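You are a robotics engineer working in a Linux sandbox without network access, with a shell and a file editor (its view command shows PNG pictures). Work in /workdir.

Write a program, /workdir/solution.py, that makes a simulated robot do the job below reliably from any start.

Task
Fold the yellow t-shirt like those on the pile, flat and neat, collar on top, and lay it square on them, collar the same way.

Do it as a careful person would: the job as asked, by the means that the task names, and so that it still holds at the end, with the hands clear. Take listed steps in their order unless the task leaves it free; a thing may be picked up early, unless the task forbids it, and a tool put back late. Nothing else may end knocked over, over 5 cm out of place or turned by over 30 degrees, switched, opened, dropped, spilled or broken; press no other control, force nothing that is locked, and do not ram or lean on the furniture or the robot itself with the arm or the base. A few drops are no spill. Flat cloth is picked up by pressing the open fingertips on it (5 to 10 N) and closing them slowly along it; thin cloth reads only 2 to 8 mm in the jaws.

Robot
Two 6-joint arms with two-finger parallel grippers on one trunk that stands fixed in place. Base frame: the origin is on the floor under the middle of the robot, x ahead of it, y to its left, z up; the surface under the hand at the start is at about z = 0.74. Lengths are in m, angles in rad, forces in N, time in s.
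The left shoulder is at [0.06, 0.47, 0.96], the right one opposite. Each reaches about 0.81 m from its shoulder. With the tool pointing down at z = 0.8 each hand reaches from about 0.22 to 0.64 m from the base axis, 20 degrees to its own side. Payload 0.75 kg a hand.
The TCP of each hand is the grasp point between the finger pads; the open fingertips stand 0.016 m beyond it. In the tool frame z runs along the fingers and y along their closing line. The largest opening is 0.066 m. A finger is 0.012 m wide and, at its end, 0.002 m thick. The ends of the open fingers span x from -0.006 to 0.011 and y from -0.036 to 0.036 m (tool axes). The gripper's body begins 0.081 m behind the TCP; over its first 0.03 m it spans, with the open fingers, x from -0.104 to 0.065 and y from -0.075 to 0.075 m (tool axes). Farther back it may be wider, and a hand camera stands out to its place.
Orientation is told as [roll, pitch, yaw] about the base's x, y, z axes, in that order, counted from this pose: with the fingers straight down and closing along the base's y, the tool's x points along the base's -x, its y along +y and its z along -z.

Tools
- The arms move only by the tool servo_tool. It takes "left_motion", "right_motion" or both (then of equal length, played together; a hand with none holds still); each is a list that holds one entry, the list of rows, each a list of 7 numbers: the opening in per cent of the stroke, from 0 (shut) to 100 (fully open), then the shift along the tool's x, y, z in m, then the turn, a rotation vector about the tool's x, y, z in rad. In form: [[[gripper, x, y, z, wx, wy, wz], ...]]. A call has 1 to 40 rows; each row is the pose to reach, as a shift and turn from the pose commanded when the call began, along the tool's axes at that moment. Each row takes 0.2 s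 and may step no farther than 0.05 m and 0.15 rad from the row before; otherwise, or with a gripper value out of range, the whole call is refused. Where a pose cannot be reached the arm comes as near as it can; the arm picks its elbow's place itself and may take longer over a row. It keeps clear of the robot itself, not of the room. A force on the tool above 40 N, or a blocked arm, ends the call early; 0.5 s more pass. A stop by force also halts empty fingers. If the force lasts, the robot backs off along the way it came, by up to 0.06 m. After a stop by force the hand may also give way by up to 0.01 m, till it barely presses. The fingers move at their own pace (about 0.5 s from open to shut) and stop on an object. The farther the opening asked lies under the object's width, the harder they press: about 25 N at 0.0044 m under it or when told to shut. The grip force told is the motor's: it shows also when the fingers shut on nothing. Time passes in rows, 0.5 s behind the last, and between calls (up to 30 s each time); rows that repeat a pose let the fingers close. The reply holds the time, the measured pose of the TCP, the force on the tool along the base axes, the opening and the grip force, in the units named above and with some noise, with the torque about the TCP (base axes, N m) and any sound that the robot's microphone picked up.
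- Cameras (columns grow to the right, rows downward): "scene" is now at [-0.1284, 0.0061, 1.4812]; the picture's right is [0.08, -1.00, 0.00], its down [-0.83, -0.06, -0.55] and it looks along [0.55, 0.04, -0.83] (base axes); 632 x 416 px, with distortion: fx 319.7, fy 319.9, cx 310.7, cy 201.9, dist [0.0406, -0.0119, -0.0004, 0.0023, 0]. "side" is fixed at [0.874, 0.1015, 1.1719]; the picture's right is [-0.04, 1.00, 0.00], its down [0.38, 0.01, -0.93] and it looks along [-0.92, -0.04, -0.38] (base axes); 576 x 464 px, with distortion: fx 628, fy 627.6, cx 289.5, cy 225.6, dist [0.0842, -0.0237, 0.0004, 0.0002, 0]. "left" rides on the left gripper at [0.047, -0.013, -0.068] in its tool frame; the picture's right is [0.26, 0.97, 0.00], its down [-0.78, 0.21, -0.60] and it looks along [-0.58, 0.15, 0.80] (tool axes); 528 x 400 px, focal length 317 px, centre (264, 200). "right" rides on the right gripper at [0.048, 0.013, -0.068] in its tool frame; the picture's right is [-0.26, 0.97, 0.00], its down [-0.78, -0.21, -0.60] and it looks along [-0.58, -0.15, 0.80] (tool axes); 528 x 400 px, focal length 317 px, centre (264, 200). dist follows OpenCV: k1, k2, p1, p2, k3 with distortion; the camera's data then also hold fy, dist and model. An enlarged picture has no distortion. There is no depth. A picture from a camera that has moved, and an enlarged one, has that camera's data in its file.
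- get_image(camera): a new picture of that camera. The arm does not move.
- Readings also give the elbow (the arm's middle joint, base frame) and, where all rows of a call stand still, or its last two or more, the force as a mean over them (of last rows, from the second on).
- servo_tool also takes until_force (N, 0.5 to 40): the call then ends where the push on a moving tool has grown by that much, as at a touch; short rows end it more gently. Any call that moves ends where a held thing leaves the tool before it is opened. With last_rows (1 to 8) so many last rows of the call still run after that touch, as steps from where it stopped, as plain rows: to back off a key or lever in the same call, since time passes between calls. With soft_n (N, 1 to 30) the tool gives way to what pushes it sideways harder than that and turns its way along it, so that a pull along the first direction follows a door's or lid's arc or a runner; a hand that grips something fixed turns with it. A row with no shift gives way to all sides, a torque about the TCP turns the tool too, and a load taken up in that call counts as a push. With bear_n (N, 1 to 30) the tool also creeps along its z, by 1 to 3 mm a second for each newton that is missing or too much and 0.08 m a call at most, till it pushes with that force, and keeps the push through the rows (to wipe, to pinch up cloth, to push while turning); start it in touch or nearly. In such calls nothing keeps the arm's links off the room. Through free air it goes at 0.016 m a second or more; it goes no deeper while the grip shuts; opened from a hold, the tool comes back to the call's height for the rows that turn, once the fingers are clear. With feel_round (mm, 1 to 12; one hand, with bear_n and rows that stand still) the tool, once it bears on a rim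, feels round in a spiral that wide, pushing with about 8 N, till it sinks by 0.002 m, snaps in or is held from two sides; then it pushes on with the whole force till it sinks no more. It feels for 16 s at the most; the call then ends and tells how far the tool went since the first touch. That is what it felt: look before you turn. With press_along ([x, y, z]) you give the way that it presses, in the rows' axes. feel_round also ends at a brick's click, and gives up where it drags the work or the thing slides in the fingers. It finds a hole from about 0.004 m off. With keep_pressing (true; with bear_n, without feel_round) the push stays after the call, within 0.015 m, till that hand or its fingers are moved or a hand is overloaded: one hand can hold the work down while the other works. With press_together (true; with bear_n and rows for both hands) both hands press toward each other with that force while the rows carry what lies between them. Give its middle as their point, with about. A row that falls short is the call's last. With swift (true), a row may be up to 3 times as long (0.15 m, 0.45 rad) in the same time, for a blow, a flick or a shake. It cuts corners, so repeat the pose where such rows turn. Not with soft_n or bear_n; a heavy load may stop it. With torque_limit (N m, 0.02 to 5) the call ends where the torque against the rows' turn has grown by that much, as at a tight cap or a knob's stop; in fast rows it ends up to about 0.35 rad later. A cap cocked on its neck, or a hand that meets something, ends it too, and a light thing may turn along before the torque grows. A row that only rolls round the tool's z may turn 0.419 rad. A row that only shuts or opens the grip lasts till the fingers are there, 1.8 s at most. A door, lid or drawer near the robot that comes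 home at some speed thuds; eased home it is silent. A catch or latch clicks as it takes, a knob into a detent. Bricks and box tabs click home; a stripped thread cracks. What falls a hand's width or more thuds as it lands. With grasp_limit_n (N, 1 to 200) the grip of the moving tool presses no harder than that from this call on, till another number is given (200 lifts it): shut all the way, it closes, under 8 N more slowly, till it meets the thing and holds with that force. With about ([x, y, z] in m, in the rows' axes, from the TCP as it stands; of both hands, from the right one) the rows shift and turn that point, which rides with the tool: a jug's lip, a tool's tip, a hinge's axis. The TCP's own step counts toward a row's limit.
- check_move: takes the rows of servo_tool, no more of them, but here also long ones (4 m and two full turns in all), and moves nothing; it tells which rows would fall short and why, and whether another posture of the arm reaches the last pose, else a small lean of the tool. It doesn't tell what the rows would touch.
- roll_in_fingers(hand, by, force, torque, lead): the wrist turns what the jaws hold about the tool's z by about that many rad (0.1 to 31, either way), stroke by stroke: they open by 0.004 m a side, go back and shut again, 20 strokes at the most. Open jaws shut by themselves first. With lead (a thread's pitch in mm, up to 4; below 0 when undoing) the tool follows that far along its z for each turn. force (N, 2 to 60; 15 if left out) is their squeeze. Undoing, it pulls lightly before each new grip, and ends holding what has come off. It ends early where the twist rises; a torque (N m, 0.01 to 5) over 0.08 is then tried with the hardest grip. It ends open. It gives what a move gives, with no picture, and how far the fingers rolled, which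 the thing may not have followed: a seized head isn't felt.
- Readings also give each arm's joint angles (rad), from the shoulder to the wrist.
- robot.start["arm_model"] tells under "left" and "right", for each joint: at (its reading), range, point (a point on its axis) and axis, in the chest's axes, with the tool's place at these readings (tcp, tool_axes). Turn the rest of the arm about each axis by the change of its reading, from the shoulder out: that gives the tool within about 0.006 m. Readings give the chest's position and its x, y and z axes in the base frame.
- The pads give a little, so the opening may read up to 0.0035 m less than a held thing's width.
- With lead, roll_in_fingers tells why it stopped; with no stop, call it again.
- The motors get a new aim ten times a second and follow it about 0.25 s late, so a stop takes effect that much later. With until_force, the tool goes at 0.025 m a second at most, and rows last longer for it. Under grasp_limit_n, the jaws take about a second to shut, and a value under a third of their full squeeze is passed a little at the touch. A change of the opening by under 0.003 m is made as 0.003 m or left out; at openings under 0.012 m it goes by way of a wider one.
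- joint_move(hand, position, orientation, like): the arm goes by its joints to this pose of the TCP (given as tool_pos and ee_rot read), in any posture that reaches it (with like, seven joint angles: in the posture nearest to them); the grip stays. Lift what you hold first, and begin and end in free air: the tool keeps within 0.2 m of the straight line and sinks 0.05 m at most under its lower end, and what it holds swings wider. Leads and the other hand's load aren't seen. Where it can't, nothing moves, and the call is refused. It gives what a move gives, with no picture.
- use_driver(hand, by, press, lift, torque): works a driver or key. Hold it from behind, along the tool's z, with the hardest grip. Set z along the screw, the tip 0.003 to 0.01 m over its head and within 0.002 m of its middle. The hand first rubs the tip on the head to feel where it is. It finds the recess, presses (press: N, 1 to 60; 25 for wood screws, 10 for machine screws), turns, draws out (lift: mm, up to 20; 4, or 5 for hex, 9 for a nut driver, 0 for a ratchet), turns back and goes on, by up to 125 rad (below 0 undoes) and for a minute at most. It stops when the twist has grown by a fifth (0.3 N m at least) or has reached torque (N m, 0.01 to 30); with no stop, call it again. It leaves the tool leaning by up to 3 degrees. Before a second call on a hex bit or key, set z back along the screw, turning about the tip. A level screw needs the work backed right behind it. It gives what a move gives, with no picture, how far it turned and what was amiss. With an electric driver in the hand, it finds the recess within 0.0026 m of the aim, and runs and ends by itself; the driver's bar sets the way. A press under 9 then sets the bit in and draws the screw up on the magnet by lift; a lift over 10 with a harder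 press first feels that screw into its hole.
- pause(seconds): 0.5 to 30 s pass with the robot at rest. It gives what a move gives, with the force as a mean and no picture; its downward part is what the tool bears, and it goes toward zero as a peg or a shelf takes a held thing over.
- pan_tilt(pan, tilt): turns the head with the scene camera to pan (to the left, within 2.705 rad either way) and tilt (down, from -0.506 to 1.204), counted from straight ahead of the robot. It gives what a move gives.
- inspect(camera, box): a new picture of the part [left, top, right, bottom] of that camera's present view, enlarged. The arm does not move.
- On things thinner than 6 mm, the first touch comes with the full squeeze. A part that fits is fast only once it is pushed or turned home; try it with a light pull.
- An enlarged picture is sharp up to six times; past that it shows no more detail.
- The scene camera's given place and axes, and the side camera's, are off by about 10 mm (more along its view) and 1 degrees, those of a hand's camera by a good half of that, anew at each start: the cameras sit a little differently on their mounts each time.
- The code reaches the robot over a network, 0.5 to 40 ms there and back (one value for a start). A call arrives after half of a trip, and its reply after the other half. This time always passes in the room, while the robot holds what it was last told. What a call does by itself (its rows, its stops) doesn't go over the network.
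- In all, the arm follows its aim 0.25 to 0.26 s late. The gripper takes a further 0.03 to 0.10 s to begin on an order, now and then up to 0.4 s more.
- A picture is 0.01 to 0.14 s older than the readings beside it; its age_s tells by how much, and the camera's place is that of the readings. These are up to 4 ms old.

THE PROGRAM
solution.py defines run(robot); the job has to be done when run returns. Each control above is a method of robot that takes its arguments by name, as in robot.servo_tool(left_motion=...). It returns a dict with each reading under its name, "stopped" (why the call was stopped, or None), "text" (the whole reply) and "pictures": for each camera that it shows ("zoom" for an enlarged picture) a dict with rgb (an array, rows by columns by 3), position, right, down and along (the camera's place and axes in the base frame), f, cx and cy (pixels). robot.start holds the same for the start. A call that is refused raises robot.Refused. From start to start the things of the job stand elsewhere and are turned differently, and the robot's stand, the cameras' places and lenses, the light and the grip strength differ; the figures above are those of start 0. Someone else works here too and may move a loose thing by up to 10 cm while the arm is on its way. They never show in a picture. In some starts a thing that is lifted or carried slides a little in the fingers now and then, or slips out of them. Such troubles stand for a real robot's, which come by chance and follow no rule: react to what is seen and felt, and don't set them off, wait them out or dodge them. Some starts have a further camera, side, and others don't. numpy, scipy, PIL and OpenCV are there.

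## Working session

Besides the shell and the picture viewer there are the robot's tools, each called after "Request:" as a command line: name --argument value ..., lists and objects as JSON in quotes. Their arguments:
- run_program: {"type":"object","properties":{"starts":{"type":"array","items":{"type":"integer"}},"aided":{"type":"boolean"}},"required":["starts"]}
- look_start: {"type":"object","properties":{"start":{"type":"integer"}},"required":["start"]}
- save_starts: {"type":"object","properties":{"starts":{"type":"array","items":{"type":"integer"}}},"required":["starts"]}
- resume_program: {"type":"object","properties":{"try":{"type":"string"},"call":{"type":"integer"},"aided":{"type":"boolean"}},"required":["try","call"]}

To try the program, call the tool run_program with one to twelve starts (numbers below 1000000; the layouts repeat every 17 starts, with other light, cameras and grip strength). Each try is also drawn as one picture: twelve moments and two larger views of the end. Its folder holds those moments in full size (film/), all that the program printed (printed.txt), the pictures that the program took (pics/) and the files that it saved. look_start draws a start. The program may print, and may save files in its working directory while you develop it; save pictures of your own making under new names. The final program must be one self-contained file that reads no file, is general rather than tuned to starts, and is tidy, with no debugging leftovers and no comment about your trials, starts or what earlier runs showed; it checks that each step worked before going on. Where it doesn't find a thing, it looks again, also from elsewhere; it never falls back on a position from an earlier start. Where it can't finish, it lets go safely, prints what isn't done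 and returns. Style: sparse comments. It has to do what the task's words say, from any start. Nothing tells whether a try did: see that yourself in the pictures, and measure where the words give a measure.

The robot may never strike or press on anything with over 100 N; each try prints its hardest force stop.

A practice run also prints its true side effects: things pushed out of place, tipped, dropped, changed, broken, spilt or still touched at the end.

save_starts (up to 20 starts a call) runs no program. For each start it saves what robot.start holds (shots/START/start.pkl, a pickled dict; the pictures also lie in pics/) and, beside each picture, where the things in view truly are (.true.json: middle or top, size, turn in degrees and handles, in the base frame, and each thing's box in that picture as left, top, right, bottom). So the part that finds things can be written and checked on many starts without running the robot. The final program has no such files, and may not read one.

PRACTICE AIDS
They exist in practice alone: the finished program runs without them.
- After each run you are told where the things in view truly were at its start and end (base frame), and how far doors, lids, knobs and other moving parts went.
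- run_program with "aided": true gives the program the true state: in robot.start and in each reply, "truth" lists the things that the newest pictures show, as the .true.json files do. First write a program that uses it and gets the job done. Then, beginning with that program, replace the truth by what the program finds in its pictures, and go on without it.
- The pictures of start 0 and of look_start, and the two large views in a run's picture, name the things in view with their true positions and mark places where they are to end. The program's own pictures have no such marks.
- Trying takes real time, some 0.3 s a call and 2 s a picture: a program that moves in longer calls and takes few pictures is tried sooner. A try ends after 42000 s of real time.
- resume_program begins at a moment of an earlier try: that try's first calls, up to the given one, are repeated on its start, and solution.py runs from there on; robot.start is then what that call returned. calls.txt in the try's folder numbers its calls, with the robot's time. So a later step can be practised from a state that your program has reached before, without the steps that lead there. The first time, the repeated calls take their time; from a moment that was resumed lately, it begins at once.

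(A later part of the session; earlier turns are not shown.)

```bash
cd /workdir/dev; cat core.py e1.py
```

```text
import numpy as np, cv2, time, json
from scipy.optimize import least_squares
from scipy.spatial import cKDTree
from scipy.spatial.transform import Rotation as Rot

HANDS = ('left', 'right')
SIDE = {'left': 1.0, 'right': -1.0}
DOWN = np.diag([-1.0, 1.0, -1.0])
TABLE = 0.74
A = lambda *v: np.array(v, float)


def unit(v):
    v = np.asarray(v, float)
    return v / (np.linalg.norm(v) + 1e-12)


def heading(v):
    return np.arctan2(v[1], v[0])


def way(angle):
    return A(np.cos(angle), np.sin(angle))


def wrap(angle):
    return (angle + np.pi) % (2 * np.pi) - np.pi


def turn(v):
    return Rot.from_rotvec(v).as_matrix()


def tool(yaw=0.0, lean=(0.0, 0.0)):
    """Fingers down, turned by yaw, then their tips leaned toward the level vector lean (rad)."""
    return turn([lean[1], -lean[0], 0]) @ turn([0, 0, yaw]) @ DOWN


def edge_tool(h, yaw, tilt, roll=0.0):
    """Fingers tilted from the hand's own side across the heading yaw, one above the other unless rolled."""
    return tool(yaw + roll, tilt * way(yaw - SIDE[h] * np.pi / 2))


def project(cam, pts):
    q = np.asarray(pts, float) - cam['position']
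    z = q @ cam['along']
    x, y = q @ cam['right'] / z, q @ cam['down'] / z
    if cam.get('dist') is not None:
        k1, k2, p1, p2, k3 = cam['dist']
        r = np.minimum(x * x + y * y, 2.5)
        g = 1 + r * (k1 + r * (k2 + r * k3))
        x, y = x * g + 2 * p1 * x * y + p2 * (r + 2 * x * x), y * g + p1 * (r + 2 * y * y) + 2 * p2 * x * y
    return np.stack([cam['f'] * x + cam['cx'], cam.get('fy', cam['f']) * y + cam['cy']], -1)


def rays(cam, px):
    px = np.asarray(px, float)
    K = np.array([[cam['f'], 0, cam['cx']], [0, cam.get('fy', cam['f']), cam['cy']], [0, 0, 1]])
    d = cam.get('dist')
    n = cv2.undistortPoints(px.reshape(-1, 1, 2), K, None if d is None else np.asarray(d, float)).reshape(px.shape)
    return n[..., :1] * cam['right'] + n[..., 1:] * cam['down'] + cam['along']


def on_plane(cam, px, z):
    d = rays(cam, px)
    return cam['position'] + d * ((z - cam['position'][2]) / d[..., 2:])


def slack(h, p, R):
    """How far (m) the wrist stays inside the arm's reach at this tool pose."""
    w = p - 0.2 * R[:, 2] - A(0.06, 0.47 * SIDE[h], 0.96)
    droop = max(0.0, 0.16 - np.arctan2(w[2], np.hypot(w[0], w[1])))
    return min(0.588, 0.6 * np.cos(droop)) - np.linalg.norm(w)


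def outward(h, p):
    return unit(p[:2] - A(0.06, 0.47 * SIDE[h]))


def in_reach(h, p, R):
    """R, leaned away from the shoulder by as little as brings p into reach."""
    if slack(h, p, R) >= 0:
        return R
    out = unit(p - A(0.06, 0.47 * SIDE[h], 0.96))
    axis = unit(np.cross(R[:, 2], out))
    lo, hi = 0.0, np.arccos(np.clip(R[:, 2] @ out, -1, 1))
    for _ in range(12):
        mid = (lo + hi) / 2
        lo, hi = (lo, mid) if slack(h, p, turn(axis * mid) @ R) >= 0 else (mid, hi)
    return turn(axis * hi) @ R


BODY = np.array([[0.075, 0.03, -0.055], [0.075, -0.03, -0.055], [-0.104, 0.03, -0.081], [-0.104, -0.03, -0.081],
                 [0.02, 0.075, -0.081], [0.02, -0.075, -0.081], [-0.04, 0.075, -0.081], [-0.04, -0.075, -0.081],
                 [0, 0.04, 0.016], [0, -0.04, 0.016]])


def platform_gap(p, R):
    q = p + BODY @ R.T
    return np.maximum(q[:, 0] - 0.185, q[:, 2] - 0.845).min()


def pinch_pose(h, xy, yaw, z=TABLE, least_lean=0.0):
    """TCP pose with both fingertips level on xy, turned as nearly to yaw as the reach allows, and its margin."""
    home = heading(outward(h, xy))
    yaw = home + (yaw - home + np.pi / 2) % np.pi - np.pi / 2
    best = None
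    for dy in sorted(np.arange(-2.4, 2.41, 0.08), key=abs):
        y = yaw + dy
        if abs(y - home) > 1.9 or (best and best[0] < abs(dy)):
            continue
        for lean in np.arange(least_lean, 0.76, 0.05) if least_lean else sorted(np.arange(-0.45, 0.76, 0.05), key=abs):
            R = tool(y, lean * way(y))
            p = A(xy[0], xy[1], z + 0.008 * abs(np.sin(lean))) - 0.016 * R[:, 2]
            s = min(slack(h, p, R), slack(h, p + A(0, 0, 0.05), R), platform_gap(p, R))
            cost = abs(dy) + abs(lean) * 0.8 + 100 * max(0, -s)
            if best is None or cost < best[0]:
                best = (cost, p, R, s)
            if s >= 0:
                break
    return best[1:]


def pinch_yaw(h, xy, yaw):
    R = pinch_pose(h, xy, yaw)[1]
    return heading([R[1, 1], -R[0, 1]])


class Arms:
    def __init__(self, robot):
        self.robot = robot
        self.r = robot.start
        self.cmd = {h: self.pose(h) for h in HANDS}
        self.grip = {h: 100.0 if self.r[h + '_width'] > 0.012 else 0.0 for h in HANDS}

    def pose(self, h):
        return np.array(self.r[h + '_tool_pos']), Rot.from_euler('xyz', self.r[h + '_ee_rot']).as_matrix() @ DOWN

    def pos(self, h):
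        return np.array(self.r[h + '_tool_pos'])

    def play(self, paths, **kw):
        """paths: hand -> equally long lists of (position, rotation, opening)."""
        while all(paths.values()):
            rows = {h: np.array([[g, *self.cmd[h][1].T @ (p - self.cmd[h][0]), *Rot.from_matrix(self.cmd[h][1].T @ R).as_rotvec()]
                                 for p, R, g in path[:40]]) for h, path in paths.items()}
            n = min(np.r_[np.linalg.norm(r[:, 4:], axis=1) > 2.6, True].argmax() for r in rows.values())
            self.r = self.robot.servo_tool(**{h + '_motion': [r[:n].tolist()] for h, r in rows.items()}, **kw)
            for h, path in paths.items():
                self.cmd[h], self.grip[h] = path[n - 1][:2], path[n - 1][2]
            paths = {h: path[n:] for h, path in paths.items()}
            if self.r['stopped']:
                for h in paths:
                    self.cmd[h] = self.pose(h)
                return False
        return True

    def go(self, legs, step=0.047, **kw):
        """legs: list of {hand: (position, rotation, opening)}; None keeps a value. A leg may hold 'step' or 'rows'."""
        if isinstance(legs, dict):
            legs = [legs]
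        hands = [h for h in HANDS if any(h in leg for leg in legs)]
        now = {h: (*self.cmd[h], self.grip[h]) for h in hands}
        paths = {h: [] for h in hands}
        spin = 0.42 if kw.get('swift') else 0.14
        for leg in legs:
            to = {h: tuple(n if v is None else v for v, n in zip((*leg.get(h, ()), None, None, None), now[h])) for h in hands}
            w = {h: Rot.from_matrix(now[h][1].T @ to[h][1]).as_rotvec() for h in hands}

            def at(h, t):
                p = now[h][0] + t * (to[h][0] - now[h][0])
                return p, in_reach(h, p, now[h][1] @ turn(t * w[h])), now[h][2] + t * (to[h][2] - now[h][2])

            ts = np.linspace(0, 1, 25)
            cost = np.full(24, leg.get('rows', 1) / 24.0)
            for h in hands:
                fine = [at(h, t) for t in ts]
                fine[0] = now[h]
                ang = Rot.from_matrix([u[1].T @ v[1] for u, v in zip(fine, fine[1:])]).magnitude()
                cost = np.maximum(cost, np.maximum(ang / leg.get('spin', spin), np.linalg.norm(to[h][0] - now[h][0]) / 24 / leg.get('step', step)))
            total = np.r_[0, np.cumsum(cost)]
            n = int(np.ceil(total[-1] - 1e-6))
            for h in hands:
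                for t in np.interp(np.arange(1, n + 1) / n * total[-1], total, ts):
                    p, R, g = at(h, t)
                    last = paths[h][-1][1] if paths[h] else self.cmd[h][1]
                    v = Rot.from_matrix(last.T @ R).as_rotvec()
                    if np.linalg.norm(v) > spin * 1.05:
                        R = last @ turn(unit(v) * spin * 1.05)
                    paths[h].append((p, R, g))
            now = {h: paths[h][-1] for h in hands}
        return self.play(paths, **kw)


CENTRES={0: [0.356, 0.144], 1: [0.31, 0.058], 2: [0.432, 0.026], 3: [0.407, 0.064], 4: [0.335, 0.037], 5: [0.369, -0.013], 6: [0.37, 0.004], 7: [0.435, 0.064], 8: [0.367, -0.008], 9: [0.437, 0.112], 10: [0.408, 0.106], 11: [0.479, 0.067], 12: [0.42, 0.076], 13: [0.43, 0.149], 14: [0.363, 0.149], 15: [0.389, 0.153], 16: [0.478, 0.121]}
def layout(robot):
    c=shirt(robot.start)['centre']
    return min(CENTRES,key=lambda s:np.hypot(CENTRES[s][0]-c[0],CENTRES[s][1]-c[1]))
def shirt(r):
    return next((t for t in r.get('truth',[]) if 'own_corners' in t),None)
def st(a,tag='',hands=HANDS):
    r=a.r; print('%s t=%.1f real=%.0f'%(tag,r['t'],time.time()-T0),r['stopped'] or '',[l for l in r['text'].split('\n') if l.split(':')[0] not in r or 'sound' in l] or '')
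    for h in hands: print('    ',h[0],r[h+'_tool_pos'],'err',((a.pos(h)-a.cmd[h][0])*1000).round().astype(int),'rerr %.2f'%Rot.from_matrix(a.pose(h)[1].T@a.cmd[h][1]).magnitude(),'F',r[h+'_force'],'w',r[h+'_width'],r[h+'_finger_force'])
def tr(r):
    t=shirt(r)
    if t: print('     truth',t['own_corners'],'neck',t['neck'],'open',t['lies_open'],'top',t['top_z'],[(q['centre'][:2],q['yaw']) for q in r['truth'] if 'folded' in q['name']])
    return t
def snap(robot,*cams):
    for c in cams: r=robot.get_image(camera=c) if isinstance(c,str) else robot.inspect(camera='scene',box=c)
    return tr(r)
T0=time.time()
import pickle,sys,builtins
LOG=open('log.txt','w',buffering=1)
def log(*a): builtins.print(*a,file=LOG)
_st,_tr=st,tr
def _redir(f):
    def g(*a,**k):
        so=sys.stdout; sys.stdout=LOG
        try: return f(*a,**k)
        finally: sys.stdout=so
    return g
st,tr=_redir(_st),_redir(_tr)
N=[0]
def shot(job,tag):
    N[0]+=1; r=job.robot.inspect(camera='scene',box=[150,40,560,330]); tr(r)
    cv2.imwrite('v%02d_%s.jpg'%(N[0],tag),r['pictures']['zoom']['rgb'][:,:,::-1])
    if 'side' in job.robot.start.get('pictures',{}):
        cv2.imwrite('w%02d_%s.jpg'%(N[0],tag),job.robot.get_image(camera='side')['pictures']['side']['rgb'][:,:,::-1])
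    log('v%02d_%s'%(N[0],tag))
def keep(job,view,tag,marks=()):
    N[0]+=1; name='v%02d_%s'%(N[0],tag)
    R=job.robot.check_move(left_motion=[[[50,0,0,0,0,0,0]]]); T=tr(R)
    cv2.imwrite(name+'_raw.png',view.im[:,:,::-1].astype(np.uint8))
    json.dump({'truth':T,'all':R.get('truth'),'marks':[list(map(float,m)) for m in marks],'fix':job.eyes.fix.tolist()},open(name+'.json','w'))
    log(name,'area %.4f'%view.area)
    return T
def hand_shot(job,h,tag):
    N[0]+=1
    cv2.imwrite('h%02d_%s_%s.jpg'%(N[0],tag,h),job.robot.get_image(camera=h)['pictures'][h]['rgb'][:,:,::-1])
```

```bash
cd /workdir/dev; cat see.py shape.py
```

```text
RES, X_TOP, Y_LEFT, ROWS, COLS = 0.002, 0.95, 0.75, 400, 760


def to_xy(px):
    px = np.asarray(px, float)
    return np.stack([X_TOP - px[..., 1] * RES, Y_LEFT - px[..., 0] * RES], -1)


def to_px(xy):
    xy = np.asarray(xy, float)
    return np.stack([(Y_LEFT - xy[..., 1]) / RES, (X_TOP - xy[..., 0]) / RES], -1)


def lift(xy, z):
    xy = np.asarray(xy, float)
    return np.concatenate([xy[..., :2], np.full(xy.shape[:-1] + (1,), float(z))], -1)


GRID = to_xy(np.stack(np.meshgrid(np.arange(COLS), np.arange(ROWS)), -1))


def disc(r):
    return cv2.getStructuringElement(cv2.MORPH_ELLIPSE, (2 * r + 1, 2 * r + 1))


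def opened(mask, r):
    return cv2.morphologyEx(mask.astype(np.uint8), cv2.MORPH_OPEN, disc(r)) > 0


def near_to(mask, r):
    return cv2.dilate(mask.astype(np.uint8), disc(r)) > 0


def top_view(cam, z):
    uv = project(cam, lift(GRID, z)).astype(np.float32)
    return cv2.remap(cam['rgb'], uv[..., 0], uv[..., 1], cv2.INTER_LINEAR).astype(np.float32)


def colours(im):
    """Masks of what is warm-coloured, yellow and green in a picture, and its ratio of green to red."""
    r, g, b = np.moveaxis(cv2.GaussianBlur(im, (0, 0), 0.8) + 1, -1, 0)
    chroma = 3 * ((r + g) / 2 - b) / (r + g + b)
    lit = r + g + b > 70
    warm = lit & (chroma > 0.33)
    return warm, warm & (chroma > 0.5) & (g > 0.68 * r) & (g < 0.98 * r), warm & (g > 1.03 * r), g / r


def biggest(mask, weight=None):
    n, lab = cv2.connectedComponents(mask.astype(np.uint8))
    score = np.bincount(lab.ravel(), (mask if weight is None else weight & mask).ravel(), n)
    return (lab == score.argmax()) & mask


def filled(mask, most=1500):
    n, lab, stats, _ = cv2.connectedComponentsWithStats((~mask).astype(np.uint8), connectivity=4)
    return mask | (stats[:, 4] < most)[lab]


def hull(mask):
    return cv2.fillConvexPoly(np.zeros(mask.shape, np.uint8), cv2.convexHull(cv2.findNonZero(mask.astype(np.uint8))), 1) > 0


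def outline(mask):
    return to_xy(max(cv2.findContours(mask.astype(np.uint8), cv2.RETR_EXTERNAL, cv2.CHAIN_APPROX_NONE)[0], key=len)[:, 0])


def sample(img, xy):
    q = np.round(to_px(xy)).astype(int)
    return img[np.clip(q[..., 1], 0, ROWS - 1), np.clip(q[..., 0], 0, COLS - 1)]


def fingertip(cam, p, R):
    """Pixel of the shut fingers' tip, seen against a lighter ground."""
    v = cv2.GaussianBlur(cam['rgb'].astype(np.float32), (0, 0), 1.0).max(2)
    dark = cv2.morphologyEx((v < 0.62 * np.percentile(v, 60)).astype(np.uint8), cv2.MORPH_OPEN, disc(2))
    lab = cv2.connectedComponents(dark)[1]
    u, w = project(cam, p - 0.09 * R[:, 2]).astype(int)
    near = lab[max(w - 30, 0):max(w + 30, 1), max(u - 60, 0):max(u + 60, 1)]
    if not near.any():
        return None
    q = np.argwhere(lab == np.bincount(near[near > 0]).argmax())[:, ::-1].astype(float)
    s = q @ unit(project(cam, p) - project(cam, p - 0.05 * R[:, 2]))
    return q[s > s.max() - 2].mean(0)


def reaches(h, xy):
    return (np.linalg.norm(xy - A(0.06, 0.47 * SIDE[h]), axis=-1) < 0.675) & (xy[..., 0] > 0.215)


class View:
    """The table seen from above, with the yellow shirt picked out."""

    def __init__(self, im, table):
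        self.im = im
        warm, self.yellow, self.green, hue = colours(im)
        near = cv2.morphologyEx((self.yellow & table).astype(np.uint8), cv2.MORPH_OPEN, disc(2))
        near = cv2.morphologyEx(near, cv2.MORPH_CLOSE, disc(30)) | cv2.dilate(near, disc(3))
        cloth = warm & table & ((near > 0) | ~self.green)
        self.mask = filled(biggest(cv2.morphologyEx(cloth.astype(np.uint8), cv2.MORPH_OPEN, disc(1)) > 0, self.yellow))
        self.area = self.mask.sum() * RES ** 2
        if self.area > 0.004:
            self.print = opened(self.mask & (hue < np.median(hue[self.mask]) - 0.12), 3)
            self.points = GRID[self.mask]
            self.centre = self.points.mean(0)
            self.edge = outline(self.mask)
            slope = sample(np.dstack(np.gradient(cv2.GaussianBlur(self.mask.astype(np.float32), (0, 0), 3))), self.edge)
            self.normal = slope / (np.linalg.norm(slope, axis=1, keepdims=True) + 1e-9)
            self.depth = cv2.distanceTransform(self.mask.astype(np.uint8), cv2.DIST_L2, 5) * RES

    def hold(self, h, xy, inset=0.014, yaw=None, half=0.0):
        """The nearest point that the hand reaches, inset inside the outline, with cloth under both fingertips."""
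        side = half * way((yaw or 0.0) + np.pi / 2)
        room = np.minimum(sample(self.depth, self.points + side), sample(self.depth, self.points - side))
        lack = np.maximum(inset - self.depth[self.mask], 0) + np.maximum(0.004 - room, 0)
        return self.points[np.argmin(np.linalg.norm(self.points - xy, axis=1) + 30 * lack + 9 * ~reaches(h, self.points))]

    def outward(self, xy):
        near = np.linalg.norm(self.points - xy, axis=1)
        return unit(xy - self.points[near < near.min() + 0.05].mean(0))

    def farthest(self, xy):
        return self.edge[np.linalg.norm(self.edge - xy, axis=1).argmax()]

    def nearest(self, xy):
        return self.edge[np.linalg.norm(self.edge - xy, axis=1).argmin()]

    def tips(self):
        """Corners of the outline as (sharpness, point, outward direction), sharpest first."""
        cover = cv2.filter2D(self.mask.astype(np.float32), -1, disc(20) / np.float32(disc(20).sum()))
        sharp = 0.5 - sample(cover, self.edge)
        out = []
        for i in np.argsort(-sharp):
            p = self.edge[i]
            if sharp[i] < 0.07:
                break
            if all(np.linalg.norm(p - q[1]) > 0.035 for q in out):
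                out.append((sharp[i], p, unit(p - self.points[np.linalg.norm(self.points - p, axis=1) < 0.04].mean(0))))
        return out


class Eyes:
    def __init__(self, robot):
        self.robot = robot
        self.fix = np.zeros(10)
        robot.pan_tilt(pan=0.0, tilt=0.87)
        self.wide = robot.get_image(camera='scene')['pictures']['scene']
        self.table = np.ones((ROWS, COLS), bool)

    def fixed(self, cam, fix=None):
        fix = self.fix if fix is None else fix
        return {**cam, 'position': cam['position'] + fix[:3], **{k: turn(fix[3:6]) @ cam[k] for k in ('right', 'down', 'along')}}

    def offset(self, h):
        return self.fix[6:8] if h == 'left' else self.fix[8:10]

    def whole(self):
        self.wide = self.robot.get_image(camera='scene')['pictures']['scene']
        return self.fixed(self.wide)

    def zoom(self, pts, margin=12):
        """Enlarged picture that takes in these points of space."""
        uv = project(self.fixed(self.wide), pts)
        h, w = self.wide['rgb'].shape[:2]
        lo, hi = np.maximum(uv.min(0) - margin, 0), np.minimum(uv.max(0) + margin, (w, h))
        return self.robot.inspect(camera='scene', box=[int(v) for v in (*lo, *hi)])['pictures']['zoom']

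    def find_table(self):
        im = top_view(self.whole(), TABLE)
        ground = np.median(im[(GRID[..., 0] > 0.3) & (GRID[..., 0] < 0.8) & (abs(GRID[..., 1]) < 0.5)], 0)
        like = np.linalg.norm(im / (im.sum(2, keepdims=True) + 1) - ground / ground.sum(), axis=2) < 0.045
        like = biggest(cv2.morphologyEx((like & (im.sum(2) > 0.5 * ground.sum())).astype(np.uint8), cv2.MORPH_OPEN, disc(5)) > 0)
        self.table = near_to(hull(like), 3)
        band = like & (GRID[..., 0] > 0.3) & (GRID[..., 0] < 0.7)
        self.left_edge = float(np.median([GRID[r, band[r], 1].max() for r in np.nonzero(band.any(1))[0]]))

    def calibrate(self, seen):
        """Fits the camera's mounting error and each hand's offset to sightings (hand, picture, tip, pixel)."""
        def misfit(x):
            d = [(on_plane(self.fixed(cam, x), px, tip[2]) - tip)[:2] - (x[6:8] if h == 'left' else x[8:10]) for h, cam, tip, px in seen]
            return np.r_[np.ravel(d) / 0.002, x[:3] / 0.012, x[3:6] / 0.02, x[6:] / 0.003]
        self.fix = least_squares(misfit, np.zeros(10), loss='soft_l1', x_scale=0.01).x
        return np.linalg.norm(misfit(self.fix)[:-10].reshape(-1, 2), axis=1) * 0.002

    def shirt(self, z=TABLE + 0.006):
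        view = View(top_view(self.whole(), z), self.table)
        if view.area > 0.004:
            view = View(top_view(self.fixed(self.zoom(lift(view.edge, z), 16)), z), self.table)
        return view

    def over_table(self, z):
        """Where things of this height are seen against the table."""
        eye = self.fixed(self.wide)['position']
        behind = eye[:2] + (GRID - eye[:2]) * (eye[2] - TABLE) / (eye[2] - z)
        return sample(~near_to(~self.table, 8), behind) & (GRID[..., 0] > 0.205) & (GRID[..., 0] < 0.85)

    def pile(self, z):
        table = self.over_table(z)
        pile = Pile(top_view(self.whole(), z), table, z)
        if pile.found:
            closer = Pile(top_view(self.fixed(self.zoom(lift(pile.corners, z), 16)), z), table, z)
            pile = closer if closer.found else pile
        return pile


# Half the outline of the shirt lying flat: along it from the back of the neck, and across it.
NECK, COLLAR, SHOULDER, CUFF_TOP, CUFF_LOW, ARMPIT, HEM = HALF = A(
    [0, 0], [0.013, 0.053], [-0.033, 0.137], [-0.104, 0.249], [-0.188, 0.195], [-0.175, 0.16], [-0.415, 0.158])
SHAPE = np.vstack([HALF, HALF[:0:-1] * (1, -1)])


def traced(corners, gap=0.012):
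    """Points along a polygon that runs anticlockwise, and their outward normals."""
    points, normals = [], []
    for a, b in zip(corners, np.roll(corners, -1, 0)):
        n = max(1, round(np.linalg.norm(b - a) / gap))
        points += [a + (b - a) * (k + 0.5) / n for k in range(n)]
        normals += [unit(A(b[1] - a[1], a[0] - b[0]))] * n
    return np.array(points), np.array(normals)


RIM, RIM_OUT = traced(SHAPE)
TOP, BOTTOM = RIM[:, 0] > -0.24, RIM[:, 0] < -0.29
SHOULDERS = (RIM[:, 0] > -0.065) & (abs(RIM[:, 1]) < 0.185)
YOKE = (RIM[:, 0] > -0.04) & (abs(RIM[:, 1]) < 0.11)


def spin(angle):
    return A([np.cos(angle), -np.sin(angle)], [np.sin(angle), np.cos(angle)])


class Frame:
    """A place and direction on the table."""

    def __init__(self, origin, angle):
        self.origin, self.angle = np.asarray(origin, float), float(wrap(angle))

    def __call__(self, local):
        return self.origin + np.asarray(local, float) @ spin(self.angle).T

    def local(self, xy):
        return (np.asarray(xy, float) - self.origin) @ spin(self.angle)


class Match:
    """The pose in which a part of the flat shirt's outline best fits the outline that is seen."""

    def __init__(self, view, part, guess=None):
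        self.view = view
        self.tree = cKDTree(np.c_[view.edge, 0.02 * view.normal])
        guesses = [Frame(guess(A(u, 0)), guess.angle) for u in (0, -0.01, -0.02)] if guess else self.guesses(part)
        self.frame = max((self.refined(f, part) for f in guesses), key=lambda f: self.near(f)[0][part].sum())
        self.fit = self.near(self.frame)[0]
        self.score = self.fit[part].mean()

    def guesses(self, part):
        found, view = [], self.view
        edge, normal = view.edge[::3], view.normal[::3]
        for angle in np.arange(0, 2 * np.pi, 0.1):
            i, j = np.nonzero(RIM_OUT[part] @ spin(angle).T @ normal.T > 0.93)
            cell = np.floor((edge[j] - (RIM[part] @ spin(angle).T)[i] - view.centre) / 0.008 + 80).astype(int).clip(0, 159)
            votes = cv2.GaussianBlur(np.bincount(cell @ (160, 1), minlength=160 * 160).reshape(160, 160).astype(np.float32), (0, 0), 1)
            found.append((votes.max(), Frame(view.centre + (np.array(divmod(votes.argmax(), 160)) - 79.5) * 0.008, angle)))
        return [frame for _, frame in sorted(found, key=lambda f: -f[0])[:14]]

    def near(self, frame):
        gap, j = self.tree.query(np.c_[frame(RIM), 0.02 * RIM_OUT @ spin(frame.angle).T])
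        return np.exp(-(gap / 0.014) ** 4), self.view.edge[j]

    def refined(self, frame, part):
        for _ in range(8):
            weight, seen = self.near(frame)
            weight = np.sqrt(weight * part)
            miss = ((frame.local(seen) - RIM) * RIM_OUT).sum(1)
            rate = np.c_[RIM_OUT, RIM[:, 0] * RIM_OUT[:, 1] - RIM[:, 1] * RIM_OUT[:, 0]] * weight[:, None]
            move = np.linalg.solve(rate.T @ rate + np.diag([0.3, 0.3, 0.01]), rate.T @ (miss * weight))
            frame = Frame(frame(move[:2]), frame.angle + move[2])
        return frame


class Pile:
    """The top shirt of the pile: its frame points from its middle to its collar."""

    def __init__(self, im, table, z):
        self.z = z
        warm = colours(im)[0]
        red = im[..., 0]
        pale = table & ~warm & (im.min(2) > 0.62 * im.max(2)) & (red > 0.6 * np.percentile(red[table & ~warm], 99.5))
        pale = biggest(opened(pale, 4))
        self.found = pale.sum() * RES ** 2 > 0.012
        if self.found:
            self.mask = hull(biggest(opened(table & ~warm & (red > 0.7 * np.median(red[pale])), 1), pale))
            self.frame, self.size = rectangle(self.mask)
            mark = self.frame.local(GRID[warm & self.mask])
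            self.found = len(mark) > 100 and self.size.min() > 0.14 and self.size.max() < 0.3
        if self.found:
            if mark[:, 0].mean() > 0:
                self.frame = Frame(self.frame.origin, self.frame.angle + np.pi)
            self.corners = self.frame(BOX * self.size)

    def gap(self, xy):
        return np.linalg.norm(np.maximum(abs(self.frame.local(xy)) - self.size / 2, 0), axis=-1)


BOX = A([0.5, 0.5], [-0.5, 0.5], [-0.5, -0.5], [0.5, -0.5])


def rectangle(mask, about=None):
    """Frame and size of the rectangle that an area fills; it points along the longer side, or nearest to about."""
    points = GRID[mask]
    angles = np.arange(-np.pi / 2, np.pi / 2, 0.01) if about is None else about + np.arange(-0.75, 0.75, 0.01)
    spans = np.array([np.diff(np.percentile(points[::3] @ spin(a), (2, 98), axis=0), axis=0)[0] for a in angles])
    angle = angles[np.argmin(spans.prod(1) + (about is None) * (spans[:, 0] < spans[:, 1]))]
    lo, hi = np.percentile(points @ spin(angle), (0.2, 99.8), axis=0)
    return Frame(spin(angle) @ (lo + hi) / 2, angle), hi - lo + 2 * RES


def tow_path(frame, hold, goal):
    """The curve along which the point hold of a folded shirt best brings it to the frame goal.

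    Gives its cost and the frames on the way. The shirt trails behind that point as a cart does."""
    start, end = frame(hold), goal(hold)
    chord, radius = end - start, np.linalg.norm(hold)
    t = np.linspace(0, 1, 21)[:, None]
    plans = []
    for bow in np.arange(-0.5, 0.51, 0.05):
        path = start + t * chord + 2 * t * (1 - t) * bow * A(-chord[1], chord[0])
        frames, strain = [frame], 0.0
        for a, b in zip(path, path[1:]):
            steer = wrap(heading(b - a) - frames[-1].angle - heading(hold))
            angle = frames[-1].angle + np.linalg.norm(b - a) * np.sin(steer) / (radius + 0.0085 / radius)
            strain += max(0.0, abs(steer) - 0.9) / 20
            frames.append(Frame(b - spin(angle) @ hold, angle))
        plans.append((abs(wrap(frames[-1].angle - goal.angle)) + 3 * strain + 0.15 * abs(bow), frames))
    return min(plans, key=lambda p: p[0])
```

```bash
cd /workdir/dev; cat act.py
```

```text
UP = A(0, 0, 1)
PARK = {'left': A(0.29, 0.42, 1.08), 'right': A(0.29, -0.5, 1.08)}
STROKE = 0.00066


class Setback(Exception):
    """A step has not worked."""


def low_pose(h, xy, z, R):
    """Pose with the fingertips at xy and z, or as little higher as keeps the gripper clear."""
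    for rise in np.arange(0, 0.1, 0.003):
        p = lift(xy, z + rise) - 0.016 * in_reach(h, lift(xy, z + rise + 0.012), R)[:, 2]
        lean = in_reach(h, p, R)
        if (p + BODY[:8] @ lean.T)[:, 2].min() > TABLE + 0.012 and platform_gap(p, lean) > -0.008:
            break
    return p, lean


def give(h, p, R):
    """How far the arm yields to an upward force, in m per N; it is stiffer where the fingers point away from it."""
    return np.linalg.norm(p[:2] - A(0.06, 0.47 * SIDE[h])) ** 2 / (250 + 280 * max(0.0, R[:2, 2] @ outward(h, p)))


def nearest_yaw(h, xy, yaw):
    """Of the two yaws that close along the same line, the one that twists the wrist less."""
    home = heading(outward(h, xy))
    return home + (yaw - home + np.pi / 2) % np.pi - np.pi / 2


class Hands:
    """Picking up, carrying and laying down cloth."""

    def __init__(self, robot):
        self.robot = robot
        self.arms = Arms(robot)
        self.yaw = {h: 0.0 for h in HANDS}
        self.held = ()
        self.park(0)
        self.eyes = Eyes(robot)

    def park(self, opening=None, hands=HANDS):
        a = self.arms
        for step in (0.12, 0.06, 0.03):
            rise = {}
            for h in hands:
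                p, R = a.cmd[h]
                rise[h] = (lift(p[:2] - np.clip(0.04 - slack(h, p, R), 0, 0.04) * outward(h, p), max(p[2], 0.87)),)
            if a.go([{**rise, 'step': step / 2}, {h: (PARK[h], tool(), opening) for h in hands}], step=step, swift=True):
                return
            st(a, 'PARK STOP')  #D

    def calibrate(self):
        a, eyes, seen = self.arms, self.eyes, []
        for x, y in ((0.3, 0.36), (0.58, 0.4), (0.57, 0.2), (0.33, 0.1)):
            a.go({h: (A(x, SIDE[h] * y - (0.1 if h == 'right' else 0), 0.875), tool(), 0) for h in HANDS}, step=0.08, swift=True)
            a.go({h: (a.cmd[h][0] - 0.015 * UP,) for h in HANDS})
            for h in HANDS:
                p, R = a.pose(h)
                cam = eyes.zoom([p + A(0, 0.1, -0.05), p + A(0, -0.1, -0.05), p + 0.12 * UP])
                px, tip = fingertip(cam, p, R), p + R @ A(0.003, 0, 0.016)
                if px is not None and np.linalg.norm(on_plane(cam, px, tip[2]) - tip) < 0.06:
                    seen.append((h, cam, tip, px))
        misfit = eyes.calibrate(seen)
        log('calibration', (misfit * 1000).round(1), (eyes.fix * 1000).round())  #D
        self.park(60)
        eyes.find_table()

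    def tip(self, h):
        p, R = self.arms.pose(h)
        return (p + 0.016 * R[:, 2])[:2] + self.eyes.offset(h)

    def lag(self, h):
        return (self.arms.pos(h) - self.arms.cmd[h][0]).clip(-0.02, 0.02)

    def empty(self, h):
        return self.arms.r[h + '_width'] < 0.0006

    def place(self, h, xy, z, R=None):
        return low_pose(h, xy - self.eyes.offset(h), z, tool(self.yaw[h]) if R is None else R)

    def carry(self, legs, **kw):
        a = self.arms
        if not a.go(legs, **kw):
            st(a, 'STOP')  #D
            raise Setback('a move was stopped')
        if any(self.empty(h) for h in self.held):
            st(a, 'LOST')  #D
            raise Setback('the cloth slipped')

    def touch_down(self, poses, opening, force=10.5, hover=0.04, again=False):
        """Brings the open hands down on poses (hand -> (position, rotation)); gives the positions that press with the force."""
        a = self.arms
        above = [] if again else [{h: (p + (hover + 0.07) * UP, R, opening / STROKE) for h, (p, R) in poses.items()}]
        self.carry(above + [{**{h: (p + hover * UP, R, opening / STROKE) for h, (p, R) in poses.items()}, 'step': 0.04}], step=0.1, swift=True)
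        soft = {h: give(h, *poses[h]) for h in poses}
        aim = {h: p - self.lag(h) * (1, 1, 0) - 0.8 * force * soft[h] * UP for h, (p, R) in poses.items()}
        for _ in range(6):
            self.carry({h: (aim[h],) for h in poses}, step=0.025)
            st(a, 'down', poses)  #D
            felt = {h: a.r[h + '_force'][2] for h in poses}
            for h in poses:
                aim[h] = aim[h] - (max(force - felt[h], -10) * soft[h] + 0.003 * (felt[h] < 4.5)) * UP
            if min(felt.values()) > max(force - 3.5, 5.0):
                break
        return aim

    def pinch(self, holds, toward, opening=0.036, hover=0.04, rise=0.04, lean=0.0):
        """holds: hand -> (point, yaw). Presses the open fingertips on the cloth there and shuts them.

        A hand that comes up empty tries again a little nearer to the point toward."""
        a = self.arms
        for attempt in range(3):
            poses = {h: pinch_pose(h, xy - self.eyes.offset(h), yaw, TABLE, lean)[:2] for h, (xy, yaw) in holds.items()}
            for h, (p, R) in poses.items():
                home = heading(outward(h, p))
                self.yaw[h] = home + wrap(heading([R[1, 1], -R[0, 1]]) - home)
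            aim = self.touch_down(poses, opening, 10.5 + 1.5 * attempt, hover, attempt > 0)
            top = {h: lift(aim[h], a.pos(h)[2] + rise + 0.01) for h in poses}
            a.go([{h: (aim[h],) for h in poses}] + [{h: (aim[h] + 0.0012 * k * UP, None, 0) for h in poses} for k in (-1, 0, -1, 0, 1)] +
                 [{h: (top[h],) for h in poses}])
            st(a, 'shut', poses)  #D
            self.held = tuple(h for h in HANDS if (h in self.held or h in poses) and not self.empty(h))
            holds = {h: (xy + 0.007 * unit(toward - xy), yaw) for h, (xy, yaw) in holds.items() if self.empty(h)}
            if not holds:
                return
        raise Setback('the fingers came up empty')

    def nip(self, holds, opening, tilt, thick):
        """holds: hand -> (point on an edge, level direction into the cloth, height of the ground).

        One finger pins the cloth while the other sweeps the edge, with all its layers, up against it."""
        a, poses, across = self.arms, {}, {}
        for h, (xy, inward, z) in holds.items():
            self.yaw[h] = nearest_yaw(h, xy, heading(inward) + np.pi / 2)
            foot = lift(xy - self.eyes.offset(h) - 0.009 * inward, z)
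            R = in_reach(h, foot + lift(0.6 * opening * inward, 0.02), tool(self.yaw[h], tilt * inward))
            across[h] = R[:, 1] * np.sign(R[:2, 1] @ inward)
            poses[h] = foot + (opening / 2 + 0.002) * across[h] - 0.016 * R[:, 2], R
        aim = self.touch_down(poses, opening, 7.0, 0.045)
        aim = {h: lift(aim[h], a.pos(h)[2] - 2.5 * give(h, *poses[h])) for h in poses}
        widths = np.r_[np.linspace(opening, 0, 7), 0]
        legs = [{h: (aim[h],) for h in poses}]
        for width, order in zip(widths, widths[1:]):
            rise = max(0.0, thick - width)
            legs.append({h: (aim[h] + (opening - width) / 2 * across[h] * (1, 1, -1) + rise * (across[h][2] + 0.5) * UP, None, order / STROKE)
                         for h in poses})
        legs += [{h: (legs[-1][h][0] + z * UP,) for h in poses} for z in (0.0015, 0.003, 0.022)]
        self.held = tuple(poses)
        self.carry(legs)
        st(a, 'nipped', poses)  #D

    def unclasp(self, opening=0.04):
        """Opens the upper fingers and draws the lower ones out from under the cloth."""
        a, hands = self.arms, self.held
        self.held = ()
        wide, clear = {}, {}
        for h in hands:
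            p, R = a.cmd[h]
            wide[h] = (p + 0.45 * opening * R[:, 1] * np.sign(R[2, 1]), None, opening / STROKE)
            clear[h] = (wide[h][0] - 0.05 * lift(unit(R[:2, 2]), 0) + 0.008 * UP,)
        a.go([{**wide, 'rows': 3}, {**clear, 'rows': 3}, {h: (clear[h][0] + 0.04 * UP,) for h in hands}])
        self.park(60)

    def let_go(self, opening=60, away=None, hands=None):
        a = self.arms
        hands = hands or self.held or HANDS
        self.held = tuple(h for h in self.held if h not in hands)
        a.go([{h: (None, None, opening) for h in hands},
              {h: (a.cmd[h][0] + lift((away or {}).get(h, A(0, 0)), 0.04),) for h in hands}])
        self.park(60, hands if self.held else HANDS)

    def set_down(self, goals):
        """Brings the fingertips to goals (hand -> (point, height, rotation)), making up for the arms' lag."""
        self.carry({h: self.place(h, xy - 0.7 * self.lag(h)[:2].clip(-0.012, 0.012), z - 0.004, R) for h, (xy, z, R) in goals.items()}, step=0.02)
        for h, (xy, z, R) in goals.items(): log('   set down', h, 'off', ((self.tip(h) - xy) * 1000).round(), 'z', self.arms.pos(h)[2])  #D

    def pair(self, mid, z, span, turned=0.0):
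        across = way(turned + np.pi / 2)
        legs = {}
        for h in HANDS:
            xy = mid + SIDE[h] * span / 2 * across
            out = outward(h, xy)
            R = tool(heading(out) + np.clip(self.yaw[h] + turned - heading(out), -2.0, 2.0), max(0.0, 2.5 * (z - 1.0)) * out)
            legs[h] = self.place(h, xy, z, R) if z < 0.83 else (lift(xy, z) - 0.016 * R[:, 2], R)
        return legs

    def hold_up(self, mid, z, limit):
        """Lifts what both hands hold and draws it taut between them; gives the span."""
        line = self.tip('left') - self.tip('right')
        span = np.linalg.norm(line)
        for h in HANDS:
            self.yaw[h] -= wrap(heading(line) - np.pi / 2)
        self.carry(self.pair(mid, z, span), step=0.07, swift=True)
        while True:
            got = np.linalg.norm(self.tip('left') - self.eyes.offset('left') - self.tip('right') + self.eyes.offset('right'))
            log('   span %.3f got %.3f' % (span, got))  #D
            if span - got > 0.018 or span >= limit - 0.008:
                return got
            span = min(span + 0.035, limit)
            self.carry(self.pair(mid, z, span))


def trail(start, end, top, bottom):
    """Way down for the hand of a hanging cloth, so that the cloth lies out taut from start toward end."""
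    return [(start + s * (end - start), bottom + h * (top - bottom)) for s, h in ((0.34, 0.72), (0.66, 0.42), (0.89, 0.16), (1.0, 0.0))]
```

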